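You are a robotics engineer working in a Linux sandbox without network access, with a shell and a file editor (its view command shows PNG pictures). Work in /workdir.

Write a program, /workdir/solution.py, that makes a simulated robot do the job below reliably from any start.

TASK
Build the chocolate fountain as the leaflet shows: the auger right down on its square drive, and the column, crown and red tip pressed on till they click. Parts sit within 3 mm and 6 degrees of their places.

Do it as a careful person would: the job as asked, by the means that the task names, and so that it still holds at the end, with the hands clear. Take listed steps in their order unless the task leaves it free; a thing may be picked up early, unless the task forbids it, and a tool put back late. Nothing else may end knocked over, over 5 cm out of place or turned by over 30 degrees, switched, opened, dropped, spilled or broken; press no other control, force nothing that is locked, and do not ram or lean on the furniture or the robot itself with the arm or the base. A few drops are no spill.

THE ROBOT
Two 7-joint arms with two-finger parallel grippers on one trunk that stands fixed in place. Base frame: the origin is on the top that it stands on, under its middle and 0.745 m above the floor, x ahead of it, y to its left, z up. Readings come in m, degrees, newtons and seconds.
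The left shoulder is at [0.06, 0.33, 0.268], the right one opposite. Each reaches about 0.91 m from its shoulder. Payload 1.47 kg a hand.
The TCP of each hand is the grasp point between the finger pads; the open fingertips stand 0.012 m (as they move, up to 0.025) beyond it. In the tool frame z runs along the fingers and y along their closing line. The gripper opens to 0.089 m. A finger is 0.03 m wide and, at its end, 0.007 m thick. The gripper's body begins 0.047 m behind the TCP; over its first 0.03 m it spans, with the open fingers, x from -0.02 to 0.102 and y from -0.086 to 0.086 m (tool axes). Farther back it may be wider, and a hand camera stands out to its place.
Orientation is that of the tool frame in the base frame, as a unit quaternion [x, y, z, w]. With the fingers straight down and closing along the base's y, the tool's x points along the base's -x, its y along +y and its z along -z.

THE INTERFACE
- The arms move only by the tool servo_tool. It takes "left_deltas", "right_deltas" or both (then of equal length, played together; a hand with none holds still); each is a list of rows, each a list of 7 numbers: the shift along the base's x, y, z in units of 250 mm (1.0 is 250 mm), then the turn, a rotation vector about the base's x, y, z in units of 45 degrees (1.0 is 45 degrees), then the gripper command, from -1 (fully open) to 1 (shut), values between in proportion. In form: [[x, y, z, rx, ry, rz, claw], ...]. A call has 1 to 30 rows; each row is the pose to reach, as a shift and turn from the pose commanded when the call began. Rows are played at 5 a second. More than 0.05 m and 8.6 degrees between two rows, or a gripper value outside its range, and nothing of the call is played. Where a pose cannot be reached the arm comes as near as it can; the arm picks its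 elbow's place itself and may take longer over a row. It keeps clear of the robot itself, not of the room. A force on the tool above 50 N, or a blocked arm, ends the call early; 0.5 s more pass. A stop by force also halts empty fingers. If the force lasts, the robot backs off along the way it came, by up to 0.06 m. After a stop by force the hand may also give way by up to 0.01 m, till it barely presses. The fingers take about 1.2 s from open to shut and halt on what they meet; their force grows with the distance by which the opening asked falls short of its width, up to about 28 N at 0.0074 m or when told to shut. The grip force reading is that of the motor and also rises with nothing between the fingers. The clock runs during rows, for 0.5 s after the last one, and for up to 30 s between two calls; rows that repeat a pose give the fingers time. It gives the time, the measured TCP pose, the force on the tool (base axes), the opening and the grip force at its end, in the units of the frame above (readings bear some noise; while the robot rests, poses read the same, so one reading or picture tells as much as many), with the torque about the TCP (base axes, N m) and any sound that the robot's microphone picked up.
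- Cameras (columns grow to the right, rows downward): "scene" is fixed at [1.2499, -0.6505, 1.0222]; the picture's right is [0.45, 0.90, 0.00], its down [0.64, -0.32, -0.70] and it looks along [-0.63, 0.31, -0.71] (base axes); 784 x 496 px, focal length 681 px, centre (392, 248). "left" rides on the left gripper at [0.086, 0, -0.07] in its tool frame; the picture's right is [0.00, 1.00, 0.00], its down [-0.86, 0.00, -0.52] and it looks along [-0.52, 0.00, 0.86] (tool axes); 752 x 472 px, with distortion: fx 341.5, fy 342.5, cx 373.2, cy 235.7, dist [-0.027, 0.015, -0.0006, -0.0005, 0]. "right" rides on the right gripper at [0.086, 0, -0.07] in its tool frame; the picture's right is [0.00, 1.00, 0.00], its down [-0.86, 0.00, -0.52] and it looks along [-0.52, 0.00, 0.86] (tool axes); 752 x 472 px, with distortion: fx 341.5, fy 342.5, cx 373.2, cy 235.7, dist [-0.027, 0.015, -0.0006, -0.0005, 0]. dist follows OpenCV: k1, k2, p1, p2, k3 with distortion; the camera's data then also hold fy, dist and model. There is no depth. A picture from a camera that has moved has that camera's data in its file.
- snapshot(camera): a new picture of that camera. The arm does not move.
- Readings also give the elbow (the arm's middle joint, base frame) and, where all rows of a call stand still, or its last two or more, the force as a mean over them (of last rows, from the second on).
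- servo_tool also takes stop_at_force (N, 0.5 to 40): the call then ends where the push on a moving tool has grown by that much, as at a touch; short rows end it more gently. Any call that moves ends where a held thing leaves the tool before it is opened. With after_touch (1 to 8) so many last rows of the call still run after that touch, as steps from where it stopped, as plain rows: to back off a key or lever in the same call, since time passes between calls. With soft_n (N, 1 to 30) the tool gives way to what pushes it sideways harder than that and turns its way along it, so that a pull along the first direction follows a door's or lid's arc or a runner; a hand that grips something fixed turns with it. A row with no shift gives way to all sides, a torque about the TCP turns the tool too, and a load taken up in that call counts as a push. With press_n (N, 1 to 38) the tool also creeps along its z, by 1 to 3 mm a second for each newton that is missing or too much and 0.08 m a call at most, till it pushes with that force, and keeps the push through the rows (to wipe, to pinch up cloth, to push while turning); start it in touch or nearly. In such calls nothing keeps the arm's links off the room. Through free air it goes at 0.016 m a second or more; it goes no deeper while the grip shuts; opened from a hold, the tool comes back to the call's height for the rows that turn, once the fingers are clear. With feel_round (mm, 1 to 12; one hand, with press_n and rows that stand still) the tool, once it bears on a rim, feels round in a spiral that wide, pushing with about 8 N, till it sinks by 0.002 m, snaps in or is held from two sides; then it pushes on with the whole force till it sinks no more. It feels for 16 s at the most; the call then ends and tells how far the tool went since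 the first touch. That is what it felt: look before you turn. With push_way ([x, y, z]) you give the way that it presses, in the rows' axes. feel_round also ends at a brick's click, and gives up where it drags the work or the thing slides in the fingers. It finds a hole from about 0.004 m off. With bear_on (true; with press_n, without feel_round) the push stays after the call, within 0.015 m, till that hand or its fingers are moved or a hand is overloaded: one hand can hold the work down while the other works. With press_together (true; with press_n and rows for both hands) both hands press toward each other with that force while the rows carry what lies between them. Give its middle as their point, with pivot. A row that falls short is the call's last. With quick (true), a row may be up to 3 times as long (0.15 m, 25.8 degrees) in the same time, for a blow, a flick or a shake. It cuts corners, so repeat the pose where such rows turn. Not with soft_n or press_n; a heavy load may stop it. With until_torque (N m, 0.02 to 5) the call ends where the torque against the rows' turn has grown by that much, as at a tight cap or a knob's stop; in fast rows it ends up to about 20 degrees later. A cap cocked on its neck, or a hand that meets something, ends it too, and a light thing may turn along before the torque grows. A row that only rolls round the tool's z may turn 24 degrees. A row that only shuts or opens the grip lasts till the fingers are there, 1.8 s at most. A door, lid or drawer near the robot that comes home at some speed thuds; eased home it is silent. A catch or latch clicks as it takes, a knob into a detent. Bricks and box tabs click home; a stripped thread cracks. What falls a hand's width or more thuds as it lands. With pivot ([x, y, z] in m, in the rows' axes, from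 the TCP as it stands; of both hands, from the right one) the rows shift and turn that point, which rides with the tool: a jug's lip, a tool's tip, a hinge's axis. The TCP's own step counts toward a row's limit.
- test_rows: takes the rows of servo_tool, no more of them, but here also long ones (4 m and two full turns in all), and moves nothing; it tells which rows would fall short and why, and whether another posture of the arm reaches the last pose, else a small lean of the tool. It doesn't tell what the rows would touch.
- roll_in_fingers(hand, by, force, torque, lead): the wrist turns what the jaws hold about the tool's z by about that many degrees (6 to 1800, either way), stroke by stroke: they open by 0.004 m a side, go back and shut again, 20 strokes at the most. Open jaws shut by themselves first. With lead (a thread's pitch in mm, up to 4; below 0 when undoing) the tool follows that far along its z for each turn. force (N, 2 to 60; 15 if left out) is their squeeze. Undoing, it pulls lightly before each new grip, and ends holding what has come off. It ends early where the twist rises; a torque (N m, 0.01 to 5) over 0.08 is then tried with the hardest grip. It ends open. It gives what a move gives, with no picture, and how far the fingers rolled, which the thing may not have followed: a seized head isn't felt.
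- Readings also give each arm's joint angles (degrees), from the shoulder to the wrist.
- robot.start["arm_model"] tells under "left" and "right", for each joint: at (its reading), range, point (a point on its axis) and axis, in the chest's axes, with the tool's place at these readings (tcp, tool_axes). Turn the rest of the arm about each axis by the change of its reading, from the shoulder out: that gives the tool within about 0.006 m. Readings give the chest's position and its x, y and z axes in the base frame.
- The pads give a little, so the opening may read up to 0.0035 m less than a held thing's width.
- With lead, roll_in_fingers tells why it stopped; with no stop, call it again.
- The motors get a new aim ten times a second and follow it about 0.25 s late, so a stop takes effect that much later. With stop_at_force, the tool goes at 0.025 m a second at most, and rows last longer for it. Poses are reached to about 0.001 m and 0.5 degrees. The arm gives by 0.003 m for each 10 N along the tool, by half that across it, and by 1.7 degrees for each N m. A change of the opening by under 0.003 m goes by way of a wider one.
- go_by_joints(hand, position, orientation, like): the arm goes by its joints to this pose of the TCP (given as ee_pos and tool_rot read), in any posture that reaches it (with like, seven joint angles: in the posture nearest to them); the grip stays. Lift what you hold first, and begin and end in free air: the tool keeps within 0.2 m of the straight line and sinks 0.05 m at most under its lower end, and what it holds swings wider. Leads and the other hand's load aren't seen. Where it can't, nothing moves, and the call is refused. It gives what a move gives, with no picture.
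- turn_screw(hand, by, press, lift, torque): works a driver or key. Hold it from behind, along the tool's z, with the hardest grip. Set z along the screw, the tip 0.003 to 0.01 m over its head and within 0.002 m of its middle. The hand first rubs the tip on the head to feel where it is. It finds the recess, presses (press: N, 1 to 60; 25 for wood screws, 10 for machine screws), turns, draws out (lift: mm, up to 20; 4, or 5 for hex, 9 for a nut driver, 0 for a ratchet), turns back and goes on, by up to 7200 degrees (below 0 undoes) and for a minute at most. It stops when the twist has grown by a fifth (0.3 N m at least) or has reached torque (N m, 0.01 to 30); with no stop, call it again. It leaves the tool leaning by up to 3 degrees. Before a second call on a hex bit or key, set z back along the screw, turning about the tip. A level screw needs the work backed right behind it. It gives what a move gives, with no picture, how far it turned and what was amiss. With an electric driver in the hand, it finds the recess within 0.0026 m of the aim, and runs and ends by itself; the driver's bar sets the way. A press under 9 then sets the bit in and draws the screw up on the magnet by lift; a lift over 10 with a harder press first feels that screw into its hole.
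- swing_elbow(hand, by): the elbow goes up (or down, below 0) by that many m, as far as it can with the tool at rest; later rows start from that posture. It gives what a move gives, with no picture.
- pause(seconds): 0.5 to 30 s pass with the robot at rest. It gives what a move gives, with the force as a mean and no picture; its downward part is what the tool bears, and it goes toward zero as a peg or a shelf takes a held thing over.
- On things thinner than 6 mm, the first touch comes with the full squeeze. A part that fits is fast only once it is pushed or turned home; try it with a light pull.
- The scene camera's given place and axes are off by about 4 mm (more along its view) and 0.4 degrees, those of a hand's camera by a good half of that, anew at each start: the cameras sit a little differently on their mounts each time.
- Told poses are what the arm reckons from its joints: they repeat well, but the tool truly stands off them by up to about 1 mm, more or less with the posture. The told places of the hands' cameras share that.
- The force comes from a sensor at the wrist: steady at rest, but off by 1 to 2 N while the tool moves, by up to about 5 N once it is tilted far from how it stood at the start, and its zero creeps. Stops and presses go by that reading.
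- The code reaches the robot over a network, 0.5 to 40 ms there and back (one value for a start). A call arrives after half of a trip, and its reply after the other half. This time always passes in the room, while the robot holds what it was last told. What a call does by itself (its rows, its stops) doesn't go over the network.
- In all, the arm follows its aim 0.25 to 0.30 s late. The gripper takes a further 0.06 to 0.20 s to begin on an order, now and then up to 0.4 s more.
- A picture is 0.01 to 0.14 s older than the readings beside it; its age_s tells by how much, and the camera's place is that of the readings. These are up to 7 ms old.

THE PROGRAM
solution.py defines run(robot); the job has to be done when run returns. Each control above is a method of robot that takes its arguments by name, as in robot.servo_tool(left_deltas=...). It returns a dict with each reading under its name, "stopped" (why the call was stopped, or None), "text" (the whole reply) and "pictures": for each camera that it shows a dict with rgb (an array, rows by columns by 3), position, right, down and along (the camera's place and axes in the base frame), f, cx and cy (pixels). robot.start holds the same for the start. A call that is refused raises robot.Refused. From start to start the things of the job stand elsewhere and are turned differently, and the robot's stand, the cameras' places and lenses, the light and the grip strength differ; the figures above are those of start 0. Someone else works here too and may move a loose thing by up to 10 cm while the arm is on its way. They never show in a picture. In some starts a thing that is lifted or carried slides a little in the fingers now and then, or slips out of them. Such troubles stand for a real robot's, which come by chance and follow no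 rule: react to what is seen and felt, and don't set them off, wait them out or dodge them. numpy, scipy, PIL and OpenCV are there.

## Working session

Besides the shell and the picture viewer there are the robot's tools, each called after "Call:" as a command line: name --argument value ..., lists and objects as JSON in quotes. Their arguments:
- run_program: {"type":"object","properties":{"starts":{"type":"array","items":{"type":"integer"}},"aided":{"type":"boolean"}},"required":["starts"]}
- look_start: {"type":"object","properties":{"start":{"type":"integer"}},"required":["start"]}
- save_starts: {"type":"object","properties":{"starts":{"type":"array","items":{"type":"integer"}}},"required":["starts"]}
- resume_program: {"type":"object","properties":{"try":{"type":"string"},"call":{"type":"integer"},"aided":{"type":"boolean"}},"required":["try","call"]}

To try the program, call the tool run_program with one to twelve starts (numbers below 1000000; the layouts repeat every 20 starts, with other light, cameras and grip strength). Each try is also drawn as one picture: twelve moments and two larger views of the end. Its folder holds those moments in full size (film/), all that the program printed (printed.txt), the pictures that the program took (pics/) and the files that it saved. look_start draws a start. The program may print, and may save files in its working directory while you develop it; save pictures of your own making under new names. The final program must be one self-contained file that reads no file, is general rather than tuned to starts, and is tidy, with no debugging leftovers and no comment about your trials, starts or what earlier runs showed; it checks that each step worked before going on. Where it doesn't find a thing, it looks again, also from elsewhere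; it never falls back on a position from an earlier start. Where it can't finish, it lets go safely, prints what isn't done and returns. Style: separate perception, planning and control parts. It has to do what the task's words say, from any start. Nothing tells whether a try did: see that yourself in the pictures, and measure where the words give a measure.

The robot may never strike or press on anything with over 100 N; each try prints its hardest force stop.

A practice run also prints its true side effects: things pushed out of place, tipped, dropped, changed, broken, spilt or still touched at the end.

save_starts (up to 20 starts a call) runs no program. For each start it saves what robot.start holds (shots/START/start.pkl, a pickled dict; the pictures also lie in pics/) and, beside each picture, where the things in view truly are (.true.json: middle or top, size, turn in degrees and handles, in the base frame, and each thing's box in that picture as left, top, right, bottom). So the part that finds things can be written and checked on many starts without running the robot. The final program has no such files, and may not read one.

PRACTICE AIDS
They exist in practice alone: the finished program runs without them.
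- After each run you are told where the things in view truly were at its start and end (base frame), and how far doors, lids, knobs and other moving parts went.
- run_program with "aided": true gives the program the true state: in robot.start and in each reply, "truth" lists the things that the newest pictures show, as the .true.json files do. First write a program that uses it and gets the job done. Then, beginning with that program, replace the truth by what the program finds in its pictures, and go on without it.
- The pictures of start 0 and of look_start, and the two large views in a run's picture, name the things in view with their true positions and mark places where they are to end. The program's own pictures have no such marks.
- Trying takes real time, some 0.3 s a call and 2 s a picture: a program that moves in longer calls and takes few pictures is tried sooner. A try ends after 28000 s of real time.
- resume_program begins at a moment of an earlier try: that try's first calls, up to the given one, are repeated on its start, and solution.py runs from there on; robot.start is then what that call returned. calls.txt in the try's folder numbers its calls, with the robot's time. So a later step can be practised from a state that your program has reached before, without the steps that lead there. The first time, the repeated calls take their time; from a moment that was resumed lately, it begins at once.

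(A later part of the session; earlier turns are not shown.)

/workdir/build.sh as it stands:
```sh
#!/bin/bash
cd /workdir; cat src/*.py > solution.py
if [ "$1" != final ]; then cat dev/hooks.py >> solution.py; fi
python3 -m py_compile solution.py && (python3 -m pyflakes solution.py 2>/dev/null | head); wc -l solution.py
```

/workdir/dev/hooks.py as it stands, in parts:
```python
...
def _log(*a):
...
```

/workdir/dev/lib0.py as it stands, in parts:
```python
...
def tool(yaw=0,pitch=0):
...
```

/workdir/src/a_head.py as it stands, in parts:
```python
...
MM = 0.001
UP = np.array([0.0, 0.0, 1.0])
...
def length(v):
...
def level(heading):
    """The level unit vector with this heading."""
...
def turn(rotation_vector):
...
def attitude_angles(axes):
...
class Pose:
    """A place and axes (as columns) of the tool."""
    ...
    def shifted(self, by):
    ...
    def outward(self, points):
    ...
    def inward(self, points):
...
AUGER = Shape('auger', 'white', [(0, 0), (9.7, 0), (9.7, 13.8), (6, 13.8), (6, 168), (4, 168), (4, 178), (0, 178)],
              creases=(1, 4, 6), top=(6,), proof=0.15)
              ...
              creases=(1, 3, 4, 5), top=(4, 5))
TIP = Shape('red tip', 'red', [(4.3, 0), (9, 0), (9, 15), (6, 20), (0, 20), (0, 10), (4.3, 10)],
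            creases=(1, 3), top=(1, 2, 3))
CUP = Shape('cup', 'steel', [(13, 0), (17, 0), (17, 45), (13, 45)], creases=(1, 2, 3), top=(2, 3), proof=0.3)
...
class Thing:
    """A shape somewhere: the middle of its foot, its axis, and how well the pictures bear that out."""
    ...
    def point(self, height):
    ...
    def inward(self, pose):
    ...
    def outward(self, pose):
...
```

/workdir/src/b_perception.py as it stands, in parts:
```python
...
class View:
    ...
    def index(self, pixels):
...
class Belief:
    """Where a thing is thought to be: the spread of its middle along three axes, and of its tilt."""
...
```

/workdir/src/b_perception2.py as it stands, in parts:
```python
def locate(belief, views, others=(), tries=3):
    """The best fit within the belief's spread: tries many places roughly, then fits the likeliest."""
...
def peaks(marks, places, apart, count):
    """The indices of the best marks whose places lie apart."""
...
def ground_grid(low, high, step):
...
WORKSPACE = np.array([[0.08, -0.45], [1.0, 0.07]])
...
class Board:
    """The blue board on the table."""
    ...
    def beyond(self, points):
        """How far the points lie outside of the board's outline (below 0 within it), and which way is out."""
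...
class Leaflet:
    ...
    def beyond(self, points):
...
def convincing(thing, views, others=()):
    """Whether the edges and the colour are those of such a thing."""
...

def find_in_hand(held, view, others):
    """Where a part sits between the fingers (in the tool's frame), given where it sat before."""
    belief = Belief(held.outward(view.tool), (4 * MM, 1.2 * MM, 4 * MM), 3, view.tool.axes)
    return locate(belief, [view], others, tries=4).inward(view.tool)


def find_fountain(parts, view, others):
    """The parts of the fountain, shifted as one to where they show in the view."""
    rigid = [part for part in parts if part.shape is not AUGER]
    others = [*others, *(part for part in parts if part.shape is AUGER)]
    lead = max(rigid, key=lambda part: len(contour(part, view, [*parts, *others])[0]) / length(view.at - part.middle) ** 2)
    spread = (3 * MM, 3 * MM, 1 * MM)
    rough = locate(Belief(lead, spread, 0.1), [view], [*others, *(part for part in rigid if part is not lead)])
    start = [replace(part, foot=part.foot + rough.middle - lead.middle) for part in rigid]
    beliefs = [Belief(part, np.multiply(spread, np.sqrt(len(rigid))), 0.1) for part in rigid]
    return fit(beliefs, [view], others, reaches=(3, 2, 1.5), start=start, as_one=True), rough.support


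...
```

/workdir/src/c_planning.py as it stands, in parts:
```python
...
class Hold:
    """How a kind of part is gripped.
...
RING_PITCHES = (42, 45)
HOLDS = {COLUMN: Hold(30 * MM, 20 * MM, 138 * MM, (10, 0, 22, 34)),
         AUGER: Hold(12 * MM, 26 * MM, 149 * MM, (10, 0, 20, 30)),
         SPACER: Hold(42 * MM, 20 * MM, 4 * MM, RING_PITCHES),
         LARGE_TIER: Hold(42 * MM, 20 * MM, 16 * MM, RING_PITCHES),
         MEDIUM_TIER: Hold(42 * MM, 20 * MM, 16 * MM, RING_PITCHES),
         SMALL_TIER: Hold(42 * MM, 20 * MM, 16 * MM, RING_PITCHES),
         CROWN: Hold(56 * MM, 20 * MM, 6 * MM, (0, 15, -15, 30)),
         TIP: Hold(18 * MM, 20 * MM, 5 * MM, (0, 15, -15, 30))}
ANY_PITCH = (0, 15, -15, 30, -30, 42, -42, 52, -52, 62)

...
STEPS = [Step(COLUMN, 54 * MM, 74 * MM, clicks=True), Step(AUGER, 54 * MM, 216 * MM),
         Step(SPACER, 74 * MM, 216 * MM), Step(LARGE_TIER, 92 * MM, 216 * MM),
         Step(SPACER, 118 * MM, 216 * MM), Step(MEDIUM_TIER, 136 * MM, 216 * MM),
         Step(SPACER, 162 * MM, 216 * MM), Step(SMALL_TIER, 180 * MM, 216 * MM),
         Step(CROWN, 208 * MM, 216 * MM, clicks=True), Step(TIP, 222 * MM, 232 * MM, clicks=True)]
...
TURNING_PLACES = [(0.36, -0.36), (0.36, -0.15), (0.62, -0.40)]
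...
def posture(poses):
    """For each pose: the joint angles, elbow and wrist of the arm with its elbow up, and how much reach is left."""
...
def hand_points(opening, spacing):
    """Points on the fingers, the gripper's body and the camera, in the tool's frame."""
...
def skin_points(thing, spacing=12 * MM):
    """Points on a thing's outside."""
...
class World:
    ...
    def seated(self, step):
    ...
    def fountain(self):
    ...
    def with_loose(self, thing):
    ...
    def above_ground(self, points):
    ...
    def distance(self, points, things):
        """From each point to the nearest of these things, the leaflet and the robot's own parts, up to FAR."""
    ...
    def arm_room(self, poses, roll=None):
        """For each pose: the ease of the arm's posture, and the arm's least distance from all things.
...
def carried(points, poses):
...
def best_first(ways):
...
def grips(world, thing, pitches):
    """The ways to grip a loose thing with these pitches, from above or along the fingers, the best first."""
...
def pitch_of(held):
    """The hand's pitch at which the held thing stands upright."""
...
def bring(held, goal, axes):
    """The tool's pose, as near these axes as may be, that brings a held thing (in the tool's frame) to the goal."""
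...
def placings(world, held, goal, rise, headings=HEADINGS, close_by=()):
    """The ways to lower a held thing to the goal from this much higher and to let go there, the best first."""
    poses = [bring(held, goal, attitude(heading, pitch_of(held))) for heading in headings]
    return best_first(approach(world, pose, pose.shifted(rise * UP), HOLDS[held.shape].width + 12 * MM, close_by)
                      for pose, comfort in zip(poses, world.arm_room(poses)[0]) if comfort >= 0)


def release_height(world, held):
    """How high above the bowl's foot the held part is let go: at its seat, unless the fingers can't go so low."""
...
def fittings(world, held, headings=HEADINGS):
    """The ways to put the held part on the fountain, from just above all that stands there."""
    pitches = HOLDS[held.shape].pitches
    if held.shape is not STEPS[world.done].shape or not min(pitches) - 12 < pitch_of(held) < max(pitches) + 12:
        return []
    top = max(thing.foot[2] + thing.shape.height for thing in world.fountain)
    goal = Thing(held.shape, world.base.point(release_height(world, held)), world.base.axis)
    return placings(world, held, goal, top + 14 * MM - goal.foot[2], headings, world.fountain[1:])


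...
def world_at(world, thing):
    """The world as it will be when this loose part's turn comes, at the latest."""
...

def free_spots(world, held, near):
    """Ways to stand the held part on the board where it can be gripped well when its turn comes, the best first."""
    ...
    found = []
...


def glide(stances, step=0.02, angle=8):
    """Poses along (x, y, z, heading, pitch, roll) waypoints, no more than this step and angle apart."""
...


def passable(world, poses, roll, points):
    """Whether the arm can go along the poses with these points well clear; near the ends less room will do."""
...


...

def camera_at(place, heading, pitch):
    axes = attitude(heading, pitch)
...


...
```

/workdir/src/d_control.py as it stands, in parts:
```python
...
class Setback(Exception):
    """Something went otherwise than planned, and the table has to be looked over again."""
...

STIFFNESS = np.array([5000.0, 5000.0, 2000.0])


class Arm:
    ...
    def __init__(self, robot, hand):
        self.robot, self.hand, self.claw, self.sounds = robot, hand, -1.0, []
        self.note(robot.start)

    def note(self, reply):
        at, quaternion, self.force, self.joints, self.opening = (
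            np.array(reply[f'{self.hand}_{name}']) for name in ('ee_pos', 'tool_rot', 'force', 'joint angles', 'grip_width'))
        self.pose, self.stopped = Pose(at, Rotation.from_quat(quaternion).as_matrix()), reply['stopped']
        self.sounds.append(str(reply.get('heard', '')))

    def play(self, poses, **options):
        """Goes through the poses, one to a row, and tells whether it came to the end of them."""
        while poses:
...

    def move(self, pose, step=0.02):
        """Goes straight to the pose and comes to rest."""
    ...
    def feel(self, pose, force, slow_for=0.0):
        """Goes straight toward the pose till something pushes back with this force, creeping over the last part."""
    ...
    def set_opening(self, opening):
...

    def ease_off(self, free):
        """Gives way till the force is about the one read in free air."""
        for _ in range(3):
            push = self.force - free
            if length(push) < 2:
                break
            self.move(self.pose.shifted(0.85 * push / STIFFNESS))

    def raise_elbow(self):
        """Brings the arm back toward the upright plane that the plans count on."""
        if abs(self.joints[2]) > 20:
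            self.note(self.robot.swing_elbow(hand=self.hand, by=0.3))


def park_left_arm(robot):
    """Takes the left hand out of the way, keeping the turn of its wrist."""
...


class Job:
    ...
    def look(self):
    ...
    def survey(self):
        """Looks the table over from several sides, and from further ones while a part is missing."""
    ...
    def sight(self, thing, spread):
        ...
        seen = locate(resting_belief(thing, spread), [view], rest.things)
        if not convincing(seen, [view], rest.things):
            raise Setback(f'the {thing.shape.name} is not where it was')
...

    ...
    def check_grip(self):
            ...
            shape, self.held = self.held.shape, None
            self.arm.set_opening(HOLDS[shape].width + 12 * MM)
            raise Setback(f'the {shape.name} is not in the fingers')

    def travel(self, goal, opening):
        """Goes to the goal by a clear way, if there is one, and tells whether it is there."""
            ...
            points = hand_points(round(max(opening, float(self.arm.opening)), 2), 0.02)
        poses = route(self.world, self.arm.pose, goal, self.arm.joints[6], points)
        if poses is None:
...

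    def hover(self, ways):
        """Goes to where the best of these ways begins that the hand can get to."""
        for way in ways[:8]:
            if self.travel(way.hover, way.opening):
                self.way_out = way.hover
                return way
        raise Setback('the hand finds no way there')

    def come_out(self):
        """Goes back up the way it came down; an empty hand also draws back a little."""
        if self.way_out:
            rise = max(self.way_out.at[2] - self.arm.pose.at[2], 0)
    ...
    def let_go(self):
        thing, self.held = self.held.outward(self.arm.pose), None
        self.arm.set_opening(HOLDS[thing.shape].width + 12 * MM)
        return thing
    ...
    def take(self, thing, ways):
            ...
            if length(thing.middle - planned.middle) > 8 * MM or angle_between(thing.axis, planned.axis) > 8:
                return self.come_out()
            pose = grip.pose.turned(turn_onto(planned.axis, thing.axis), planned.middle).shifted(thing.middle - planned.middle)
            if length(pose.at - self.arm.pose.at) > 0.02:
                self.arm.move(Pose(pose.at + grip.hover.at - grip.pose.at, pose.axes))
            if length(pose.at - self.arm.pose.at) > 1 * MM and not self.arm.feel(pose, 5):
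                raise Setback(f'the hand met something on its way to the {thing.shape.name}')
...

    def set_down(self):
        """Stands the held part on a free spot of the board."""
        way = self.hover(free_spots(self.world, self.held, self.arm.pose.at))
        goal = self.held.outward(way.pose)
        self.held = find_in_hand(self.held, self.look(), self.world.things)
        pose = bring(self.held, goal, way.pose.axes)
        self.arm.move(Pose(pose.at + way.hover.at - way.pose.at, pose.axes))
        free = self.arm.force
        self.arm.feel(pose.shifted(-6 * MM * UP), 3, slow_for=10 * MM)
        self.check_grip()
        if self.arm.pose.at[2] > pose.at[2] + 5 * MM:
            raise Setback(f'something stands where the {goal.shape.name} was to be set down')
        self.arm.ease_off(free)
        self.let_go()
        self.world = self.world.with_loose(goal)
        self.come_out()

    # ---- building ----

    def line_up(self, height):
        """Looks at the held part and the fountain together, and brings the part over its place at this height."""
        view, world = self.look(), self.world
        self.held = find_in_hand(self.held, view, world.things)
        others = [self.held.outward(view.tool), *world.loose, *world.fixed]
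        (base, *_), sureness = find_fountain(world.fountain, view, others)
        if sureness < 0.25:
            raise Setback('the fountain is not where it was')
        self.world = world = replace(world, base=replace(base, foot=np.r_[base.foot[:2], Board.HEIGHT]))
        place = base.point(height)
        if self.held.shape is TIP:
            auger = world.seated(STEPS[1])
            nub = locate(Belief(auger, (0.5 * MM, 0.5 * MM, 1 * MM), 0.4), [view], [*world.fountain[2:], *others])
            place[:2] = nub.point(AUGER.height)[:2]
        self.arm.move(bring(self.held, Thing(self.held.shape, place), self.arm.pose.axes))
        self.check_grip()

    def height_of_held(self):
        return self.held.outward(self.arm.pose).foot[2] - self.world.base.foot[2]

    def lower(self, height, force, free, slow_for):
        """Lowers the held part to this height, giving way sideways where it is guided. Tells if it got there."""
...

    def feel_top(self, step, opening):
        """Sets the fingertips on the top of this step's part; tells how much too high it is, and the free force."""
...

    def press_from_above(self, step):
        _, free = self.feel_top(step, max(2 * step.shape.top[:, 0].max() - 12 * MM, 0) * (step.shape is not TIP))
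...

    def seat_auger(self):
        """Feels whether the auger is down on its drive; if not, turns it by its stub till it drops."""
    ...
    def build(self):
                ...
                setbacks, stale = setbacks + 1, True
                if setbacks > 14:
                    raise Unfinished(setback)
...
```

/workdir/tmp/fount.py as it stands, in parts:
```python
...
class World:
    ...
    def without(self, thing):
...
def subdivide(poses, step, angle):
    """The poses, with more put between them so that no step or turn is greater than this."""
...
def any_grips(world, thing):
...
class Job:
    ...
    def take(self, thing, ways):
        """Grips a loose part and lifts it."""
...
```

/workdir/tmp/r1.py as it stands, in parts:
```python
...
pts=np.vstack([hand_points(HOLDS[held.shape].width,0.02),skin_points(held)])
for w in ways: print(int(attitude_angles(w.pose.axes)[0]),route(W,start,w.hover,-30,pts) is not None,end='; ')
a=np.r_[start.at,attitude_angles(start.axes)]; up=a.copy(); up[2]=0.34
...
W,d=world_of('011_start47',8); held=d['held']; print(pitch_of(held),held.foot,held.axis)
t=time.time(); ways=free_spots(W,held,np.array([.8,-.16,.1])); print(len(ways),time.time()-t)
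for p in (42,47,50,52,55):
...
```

```bash
cd /workdir && cp -r src src_v1 && python3 - <<'E'
import re
def sub(f,a,b,cnt=1):
    s=open(f).read(); assert s.count(a)>=1,(f,a); open(f,'w').write(s.replace(a,b) if cnt==0 else s.replace(a,b,cnt))
def between(f,a,b,new):
    s=open(f).read(); i=s.index(a); j=s.index(b,i+1) if b else len(s); open(f,'w').write(s[:i]+new+s[j:])
open('dev/ed.py','w').write('''A,B,B2,C,D=('/workdir/src/'+n for n in ('a_head.py','b_perception.py','b_perception2.py','c_planning.py','d_control.py'))
def sub(f,a,b,cnt=1):
    s=open(f).read(); assert s.count(a)>=1,(f,a); open(f,'w').write(s.replace(a,b) if cnt==0 else s.replace(a,b,cnt))
def between(f,a,b,new):
    s=open(f).read(); i=s.index(a); j=s.index(b,i+1) if b else len(s); open(f,'w').write(s[:i]+new+s[j:])
''')
E
cat > tmp/e1.py <<'E'
import sys; sys.path.insert(0,'dev')
from ed import *
sub(A,"(9, 15), (6, 20)","(9, 13.5), (4.9, 20)")
between(B2,"def find_in_hand","def find_fountain",'''def find_in_hand(held, view, others):
    """Where a part sits between the fingers (in the tool's frame), given where it sat before.

    How large a slim part looks tells little of its distance, which is therefore taken mostly as it was.
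    """
    was = held.outward(view.tool)
    seen = locate(Belief(was, (4 * MM, 1.2 * MM, 4 * MM), 3, view.tool.axes), [view], others, tries=4)
    height = -held.foot @ held.axis
    sight, forward = seen.point(height) - view.at, np.cross(was.axis, view.tool.axes[:, 1])
    doubt = 0.5 * (sight @ sight) / (view.focal[0] * held.shape.radius)
    drift = (seen.point(height) - was.point(height)) @ forward * doubt ** 2 / (doubt ** 2 + (1.2 * MM) ** 2)
    return replace(seen, foot=seen.foot - sight * drift / (sight @ forward)).inward(view.tool)


''')
sub(C,"138 * MM, (10, 0, 22, 34))","138 * MM, (10, 0, 18, -10))")
sub(C,"TIP: Hold(18 * MM, 20 * MM, 5 * MM,","TIP: Hold(18 * MM, 20 * MM, 6.5 * MM,")
sub(C,"ANY_PITCH =","LET_GO = 10 * MM\nANY_PITCH =")
sub(C,"HOLDS[held.shape].width + 12 * MM, close_by)","HOLDS[held.shape].width + LET_GO, close_by)")
sub(C,"""    pitches = HOLDS[held.shape].pitches
    if held.shape is not STEPS[world.done].shape or not min(pitches) - 12 < pitch_of(held) < max(pitches) + 12:
        return []
""","""    pitches, leeway = HOLDS[held.shape].pitches, 50 if held.shape is AUGER else 8
    if held.shape is not STEPS[world.done].shape or not min(pitches) - leeway < pitch_of(held) < max(pitches) + leeway:
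        return []
""")
between(C,"def free_spots","def glide",'''def as_let_go(held):
    """Where the held part will stand, in the tool's frame, if it is let go as upright and as low as the hand allows.

    None if it might topple from there.
    """
    shape, skin, hand = held.shape, skin_points(held), hand_points(HOLDS[held.shape].width, 9 * MM)
    topples_at, offers = np.degrees(np.arctan2(shape.foot_radius, shape.height / 2)), []
    for lean in np.arange(0, topples_at, 2):
        up = turn([0, -np.copysign(np.radians(lean), pitch_of(held)), 0]) @ held.axis
        lowest = (skin @ up).min()
        floor = min(lowest, (hand @ up).min() - 3 * MM, -0.26 * up[2] - 0.07)
        risk = lean / topples_at + (lowest - floor) / (15 * MM)
        offers.append((risk, Thing(shape, held.middle - up * (held.middle @ up - floor), up)))
    risk, standing = min(offers, key=lambda offer: offer[0])
    return standing if risk < 0.95 else None


def free_spots(world, held, near):
    """Ways to stand the held part on the board where it can be gripped well when its turn comes, the best first."""
    shape, places = held.shape, ground_grid(*WORKSPACE, 0.025).reshape(-1, 3) + UP * Board.HEIGHT
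    if shape is AUGER:
        return [way for cup in world.fixed if cup.shape is CUP
                for way in placings(world, held, Thing(AUGER, cup.foot), CUP.height + 12 * MM)]
    places = places[world.board.beyond(places)[0] < -shape.foot_radius - 0.012]
    gap = np.min([np.linalg.norm((places - thing.middle)[:, :2], axis=1) - thing.shape.radius
                  for thing in world.things], 0) - shape.radius
    marks = np.where(gap > 0.008, gap.clip(0, 0.05) - 0.04 * np.linalg.norm(places - near, axis=1), -np.inf)
    found = []
    for k in peaks(marks, places, 0.03, 40):
        thing = Thing(shape, places[k])
        ways = placings(world, held, thing, 0.04)[:3]
        again = grips(world_at(world, thing), thing, HOLDS[shape].pitches) if ways else []
        found += [replace(way, merit=way.merit + (again[0].merit if again else -1)) for way in ways]
        if any(way.merit > 3.5 for way in found):
            break
    return best_first(found)


''')
between(C,"def passable","def camera_at",'''def passable(world, poses, roll, points, margin):
    """Whether the arm can go along the poses with these points clear by the margin; near the ends less will do."""
    comfort, room = world.arm_room(poses, roll)
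    if comfort.min() < min(comfort[0], comfort[-1], 0) - 3 or comfort[-1] < -3:
        return False
    swept = carried(points, poses)
    clear = np.minimum(world.distance(swept, world.things), world.above_ground(swept)).min(1)
    gone = np.r_[0, np.cumsum(np.linalg.norm(np.diff(swept, axis=0), axis=2).max(1))]
    for needed, values in ((margin, clear), (0.6 * margin, room)):
        near_ends = np.minimum(values[0] + 0.1 * (gone - 0.06).clip(0), values[-1] + 0.1 * (gone[-1] - gone - 0.06).clip(0))
        if (values < np.minimum(needed, near_ends - 3 * MM)).any():
            return False
    return True


def effort(stances):
    """About how many rows the way along these waypoints takes."""
    steps = np.diff(stances, axis=0)
    return (np.maximum(np.linalg.norm(steps[:, :3], axis=1) / 0.02, np.linalg.norm(steps[:, 3:], axis=1) / 7) + 2).sum()


def route(world, start, goal, roll, points, margin):
    """Poses along a short clear way to the goal: a plain one, or else one with its corners moved. None if there is none."""
    a, b = (np.r_[pose.at, attitude_angles(pose.axes)] for pose in (start, goal))
    swing, low = (b[3] - a[3] + 180) % 360 - 180, max(a[2], b[2])
    options = []
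    for turning in (swing, swing - np.copysign(360, swing)):
        b = np.r_[b[:3], a[3] + turning, b[4:]]
        for z in np.arange(low, max(low, 0.42) + 0.04, 0.04):
            up, down = (np.r_[end[:2], z, end[3:]] for end in (a, b))
            options += [[a, up, down, b], [a, (up + b) / 2 + np.r_[0, 0, z - b[2], 0, 0, 0] / 2, b]]
            for place in TURNING_PLACES:
                first, second = (np.r_[place, z, end[3:]] for end in (a, b))
                options += [[a, up, (first + second) / 2, down, b], [a, up, first, second, down, b],
                            [a, first, second, b]]
    options, random = sorted(options, key=effort), np.random.default_rng(0)
    options += [[a, *(stances[1:-1] + random.normal(size=(len(stances) - 2, 6)) * [0.05, 0.05, 0.01, 20, 10, 0]), stances[-1]]
                for stances in options for _ in range(2)]
    for stances in options:
        if passable(world, glide(stances), roll, points, margin):
            return [pose for p, q in zip(stances, stances[1:]) if length(p - q) > 1e-4 for pose in glide([p, q], 0.04)]
    return None


''')
# control
between(D,"    def note(self, reply):","    def play(",'''    def note(self, reply):
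        at, quaternion, self.force, self.joints, self.elbow, self.opening = (
            np.array(reply[f'{self.hand}_{name}'])
            for name in ('ee_pos', 'tool_rot', 'force', 'joint angles', 'elbow', 'grip_width'))
        self.pose, self.stopped = Pose(at, Rotation.from_quat(quaternion).as_matrix()), reply['stopped']
        self.clicks += 'snap' in str(reply.get('heard'))

''')
sub(D,"self.robot, self.hand, self.claw, self.sounds = robot, hand, -1.0, []","self.robot, self.hand, self.claw, self.clicks = robot, hand, -1.0, 0")
between(D,"    def ease_off","def park_left_arm",'''    def ease_off(self, free):
        """Gives way till the force is about the one read in free air."""
        for _ in range(2):
            push = self.force - free
            if length(push) > 3.5:
                self.move(self.pose.shifted(0.85 * push / STIFFNESS))

    def raise_elbow(self):
        """Brings the arm back toward the upright plane that the plans count on."""
        if posture([self.pose])[1][0, 2] - self.elbow[2] > 0.012:
            self.note(self.robot.swing_elbow(hand=self.hand, by=0.3))


''')
sub(D,"if not convincing(seen, [view], rest.things):","if seen.support < 0.9 * thing.shape.proof:")
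sub(D,"self.arm.set_opening(HOLDS[shape].width + 12 * MM)","self.arm.set_opening(HOLDS[shape].width + LET_GO)")
sub(D,"self.arm.set_opening(HOLDS[thing.shape].width + 12 * MM)","self.arm.set_opening(HOLDS[thing.shape].width + LET_GO)")
sub(D,"def travel(self, goal, opening):","def travel(self, goal, opening, margin=20 * MM):")
sub(D,"self.arm.joints[6], points)","self.arm.joints[6], points, margin)")
between(D,"    def hover(","    def come_out",'''    def hover(self, ways):
        """Goes to where the best of these ways begins that the hand can get to, with little turning if it may."""
        ways = sorted(ways, key=lambda way: -way.merit - 0.02 * np.trace(way.hover.axes.T @ self.arm.pose.axes))
        for margin in (20 * MM, 6 * MM):
            for way in ways[:6]:
                if self.travel(way.hover, way.opening, margin):
                    self.way_out = way.hover
                    return way
        raise Setback('the hand finds no way there')

''')
between(D,"    def set_down(self):","    def feel_top",'''    def set_down(self):
        """Stands the held part on a free spot of the board."""
        standing = as_let_go(self.held)
        way = self.hover(free_spots(self.world, standing, self.arm.pose.at) if standing else [])
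        goal = standing.outward(way.pose)
        self.held = find_in_hand(self.held, self.look(), self.world.things)
        pose = bring(as_let_go(self.held) or standing, goal, way.pose.axes)
        self.arm.move(Pose(pose.at + way.hover.at - way.pose.at, pose.axes))
        free = self.arm.force
        self.arm.feel(pose.shifted(-5 * MM * UP), 3, slow_for=9 * MM)
        self.check_grip()
        if self.arm.pose.at[2] > pose.at[2] + 5 * MM:
            raise Setback(f'something stands where the {goal.shape.name} was to be set down')
        self.arm.ease_off(free)
        self.let_go()
        self.world = self.world.with_loose(goal)
        self.come_out()

    # ---- building ----

    def line_up(self, height, nudge):
        """Looks at the held part and the fountain together, and brings the part over its place at this height.

        The nudge is added to that place, along the camera's heading and across it.
        """
        view, world = self.look(), self.world
        self.held = find_in_hand(self.held, view, world.things)
        others = [self.held.outward(view.tool), *world.loose, *world.fixed]
        (base, *_), sureness = find_fountain(world.fountain, view, others)
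        if sureness < 0.25:
            raise Setback('the fountain is not where it was')
        self.world = world = replace(world, base=replace(base, foot=np.r_[base.foot[:2], Board.HEIGHT]))
        place, heading = base.point(height), attitude_angles(view.tool.axes)[0]
        if self.held.shape is TIP:
            auger = world.seated(STEPS[1])
            stub = locate(Belief(auger, (0.5 * MM, 0.5 * MM, 0.3 * MM), 0.4), [view], [*world.fountain[2:], *others])
            place[:2] = stub.point(AUGER.height)[:2]
        place += nudge @ [level(heading), level(heading + 90)]
        self.arm.move(bring(self.held, Thing(self.held.shape, place), self.arm.pose.axes))
        self.check_grip()

    def height_of_held(self):
        return self.held.outward(self.arm.pose).foot[2] - self.world.base.foot[2]

    def lower(self, height, force, free, slow_for=0.0):
        """Lowers the held part to this height, giving way sideways where it is guided. Tells if it got there."""
        for _ in range(4):
            before = self.height_of_held()
            self.arm.feel(self.arm.pose.shifted((height - before) * UP), force, slow_for)
            self.check_grip()
            sideways = (self.arm.force - free) * [1, 1, 0]
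            if length(sideways) > 2:
                self.arm.move(self.arm.pose.shifted(sideways / STIFFNESS))
            if self.height_of_held() < height + 1.5 * MM:
                return True
            if self.height_of_held() > before - 1 * MM:
                break
        return False

    def go_home(self, step):
        """Takes the held part from just above the fountain down to its seat, and tells whether it got there."""
        free, clicks = self.arm.force, self.arm.clicks
        inside = max(step.entry - 10 * MM, step.seat + 4 * MM)
        home = self.lower(inside, 4, free, slow_for=step.entry + 3 * MM - inside)
        if step.clicks:
            for force in (10, 14) if home or self.arm.clicks > clicks else ():
                reach = max(self.height_of_held() - step.seat + 9 * MM, 2 * MM)
                self.arm.feel(self.arm.pose.shifted(-reach * UP), force, slow_for=reach)
                if self.arm.clicks > clicks:
                    break
            home = self.arm.clicks > clicks
        elif home and step.shape is AUGER:
            self.lower(release_height(self.world, self.held), 4, free)
        elif home:
            home = self.lower(step.seat + 4 * MM, 5, free)
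            self.arm.feel(self.arm.pose.shifted(-9 * MM * UP), 3, slow_for=9 * MM)
        self.arm.ease_off(free)
        self.check_grip()
        return home

    def put_on(self, ways):
        """Puts the held part on the fountain, trying round about its place if it meets an edge."""
        step = STEPS[self.world.done]
        self.hover(ways)
        for nudge in NUDGES:
            self.line_up(min(self.height_of_held(), step.entry + 14 * MM), nudge)
            if self.go_home(step):
                self.let_go()
                return self.finish_step()
            self.arm.move(self.arm.pose.shifted((step.entry + 14 * MM - self.height_of_held()) * UP))
            self.check_grip()
        raise Setback(f'the {step.shape.name} does not go on')

    def finish_step(self):
        """Sees to it that the part which has been let go on the fountain is home, and counts the step as done."""
        step, world = STEPS[self.world.done], self.world
        if step.shape is not AUGER:
            seen = locate(Belief(world.seated(step), (1 * MM, 1 * MM, 3 * MM), 0.5), [self.look()], world.things)
            if seen.support < 0.25 or abs(seen.foot[2] - world.seated(step).foot[2]) > 4 * MM:
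                raise Setback(f'the {step.shape.name} does not show in its place')
        self.come_out()
        self.world = replace(world, done=world.done + 1)
        if step.shape is AUGER:
            self.seat_auger()

''')
between(D,"    def press_from_above","    def seat_auger","")
sub(D,"STIFFNESS = np.array([5000.0, 5000.0, 2000.0])","""STIFFNESS = np.array([5000.0, 5000.0, 2000.0])
NUDGES = np.array([(0, 0), (0, 0), (-1.5, 0), (1.5, 0), (0, 1.5), (0, -1.5), (-3, 0), (3, 0)]) * MM""")
sub(D,"""                    self.come_out()
                    self.survey()
""","""                    self.come_out()
                    if self.held:
                        self.set_down()
                    self.survey()
""")
sub(D,"setbacks > 14","setbacks > 3")
E
python3 tmp/e1.py && sed -i 's/route(W,start,w.hover,-30,pts)/route(W,start,w.hover,-30,pts,.02)/; s/^for w in ways: print/for w in ways[:3]: print/; s/free_spots(W,held,/free_spots(W,as_let_go(held),/' tmp/r1.py && echo 'h=as_let_go(held); print(pitch_of(h),h.foot*1e3,held.foot*1e3)' >> tmp/r1.py && OMP_NUM_THREADS=1 python3 tmp/r1.py; cat tmp/p2.py
```

```text
[(59, 2.0), (74, 2.0), (90, 2.0), (105, 2.0), (120, 2.0), (-104, 2.0), (-90, 2.0), (-75, 2.0), (-60, 2.0), (-45, 2.0), (-30, np.float64(1.78)), (135, np.float64(1.77)), (-119, np.float64(1.73)), (44, np.float64(1.72)), (150, np.float64(1.54)), (-135, np.float64(1.51)), (-15, np.float64(1.43))]
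59 True; 74 True; 90 True;  comfort [58 57 55 54 52 50 48 46 43 41 38 35 32] 
 room [30 30 30 30 30 30 30 30 30 30 30 30 30] 
 clear [ 17   8  16  34  52  71  84  84  84  87  90  98 100]
47
55.046991699263685 [0.02 0.   0.03] [-0.82 -0.   -0.57]
3 0.1861555576324463
42 0.004789007482941714
47 0.004539206617727101
50 -0.0017076634647417138
52 -0.005864607915140088
55 -0.012075911042524748
49.046991699263685 [18.91  0.   29.87] [17.87  0.   27.72]
import sys; sys.path.insert(0,'dev')
from u import *
def sim(n):
    w=layout(n); pose=ROUNDS_OF_LOOKS[0][-1]; out=[]; t0=time.time(); rows=0
    def go(w,opts,pts):
        nonlocal pose,rows
        for k,o in enumerate(opts[:8]):
            r=route(w,pose,o.hover,posture([pose])[0][0,6],pts)
            if r is not None: rows+=sum(len(l)-1 for l in r); pose=o.hover; return o,k
        return None,None
    for it in range(16):
        if w.done==10: break
        th,opts,moved=(*barred_later(w),True) if w.done==0 else (None,0,0)
        if th is None: th,opts,moved=next_pick(w)
        if th is None: out.append('NOPICK %s'%STEPS[w.done].shape.name); break
        g,k=go(w,opts,hand_points(round(opts[0].opening,3),0.02))
        if g is None: out.append('NOROUTE to %s'%th.shape.name); break
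        held=th.inward(g.pose); w=w.without(th); a=attitude_angles(g.pose.axes)
        s='%s%s h%d p%d m%.1f'%(th.shape.name[:3],'*'*k,a[0],a[1],g.merit)
        pts=np.vstack([hand_points(HOLDS[th.shape].width,0.02),skin_points(held)])
        if moved: ways=free_spots(w,held,th.foot)
        else: ways=fittings(w,held,a[0]+np.arange(4)*90 if th.shape is AUGER else HEADINGS)
        if not ways: out.append(s+' NOPLACE'); break
        p,k=go(w,ways,pts)
        if p is None: out.append(s+' NOROUTE'); break
        if moved: nt=held.outward(p.pose); w=w.with_loose(nt); s+=' ->(%d,%d)'%tuple(nt.foot[:2]*1e3)
        else: w=replace(w,done=w.done+1); s+=' >%d'%attitude_angles(p.pose.axes)[0]
        if moved or k or '*' in s or min(g.merit,p.merit)<1.2: out.append(s+'*'*k+(' m%.1f'%p.merit if p.merit<1.7 else ''))
    print(n,'OK' if w.done==10 else 'FAIL','%.0fs'%(time.time()-t0),rows,' | '.join(out),flush=True)
for n in eval(sys.argv[1]): sim(n)
```

```bash
cd /workdir && cat >> dev/hooks.py <<'E'
import os as _os, re as _re
_START = int((_re.findall(r'start(\d+)', _os.getcwd()) or [0])[-1]); _R = np.random.default_rng(_START); _S['drop'] = False
_play = Arm.play
def _pl(self, poses, **o):
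    if _S['drop'] and len(poses) > 3:
        _S['drop'] = False; j = _S['job']; poses = subdivide([self.pose, *poses], 0.047, 8.3)[1:]
        k = int(_R.integers(1, len(poses)))
        if k > 24: _play(self, poses[:k - 20]); poses = poses[k - 20:]; k = 20
        poses = poses[:k + 4]; wide = 1 - 2 * (HOLDS[j.held.shape].width + 8 * MM) / OPEN
        rows = [[*((p.at - self.pose.at) / 0.25), *(Rotation.from_matrix(p.axes @ self.pose.axes.T).as_rotvec(degrees=True) / 45), wide if i >= k - 2 else 1] for i, p in enumerate(poses)]
        _log('FORCED DROP', j.held.shape.name, 'near', j.held.outward(poses[min(k, len(poses) - 1)]).foot * 1e3)
        self.note(self.robot.servo_tool(right_deltas=np.array(rows).tolist())); _play(self, [self.pose] * 4); self.set_opening(0)
        return False
    return _play(self, poses, **o)
Arm.play = _pl
def _collect(self):
    self.survey()
    while self.world.done < (0, 1, 3, 5)[_START % 4]: self.act()
    for shape in (AUGER, COLUMN, TIP, CROWN, SPACER, SPACER, SPACER, SMALL_TIER, MEDIUM_TIER, LARGE_TIER):
        try:
            for _ in range(2):
                th = [t for t in self.world.loose if t.shape is shape]
                if th and not self.held: self.take(th[0], any_grips(self.world, th[0]))
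            if not self.held: continue
            top = max(t.foot[2] + t.shape.height for t in self.world.fountain) + 0.014
            ways = placings(self.world, self.held, Thing(shape, np.r_[self.world.base.foot[:2], top]), 0.001, close_by=self.world.fountain)
            _S['drop'] = True; self.hover(ways)
        except Setback:
            _S['drop'] = False
            if self.held: self.let_go()
            if th: self.world = self.world.without(th[0])
            self.come_out()
    _log('COLLECTED')
    for poses in ROUNDS_OF_LOOKS: [self.look() for pose in poses if self.travel(pose, OPEN)]
if 1000 <= _START < 2000: Job.build = _collect
E
./build.sh
```

```text
1656 solution.py
```

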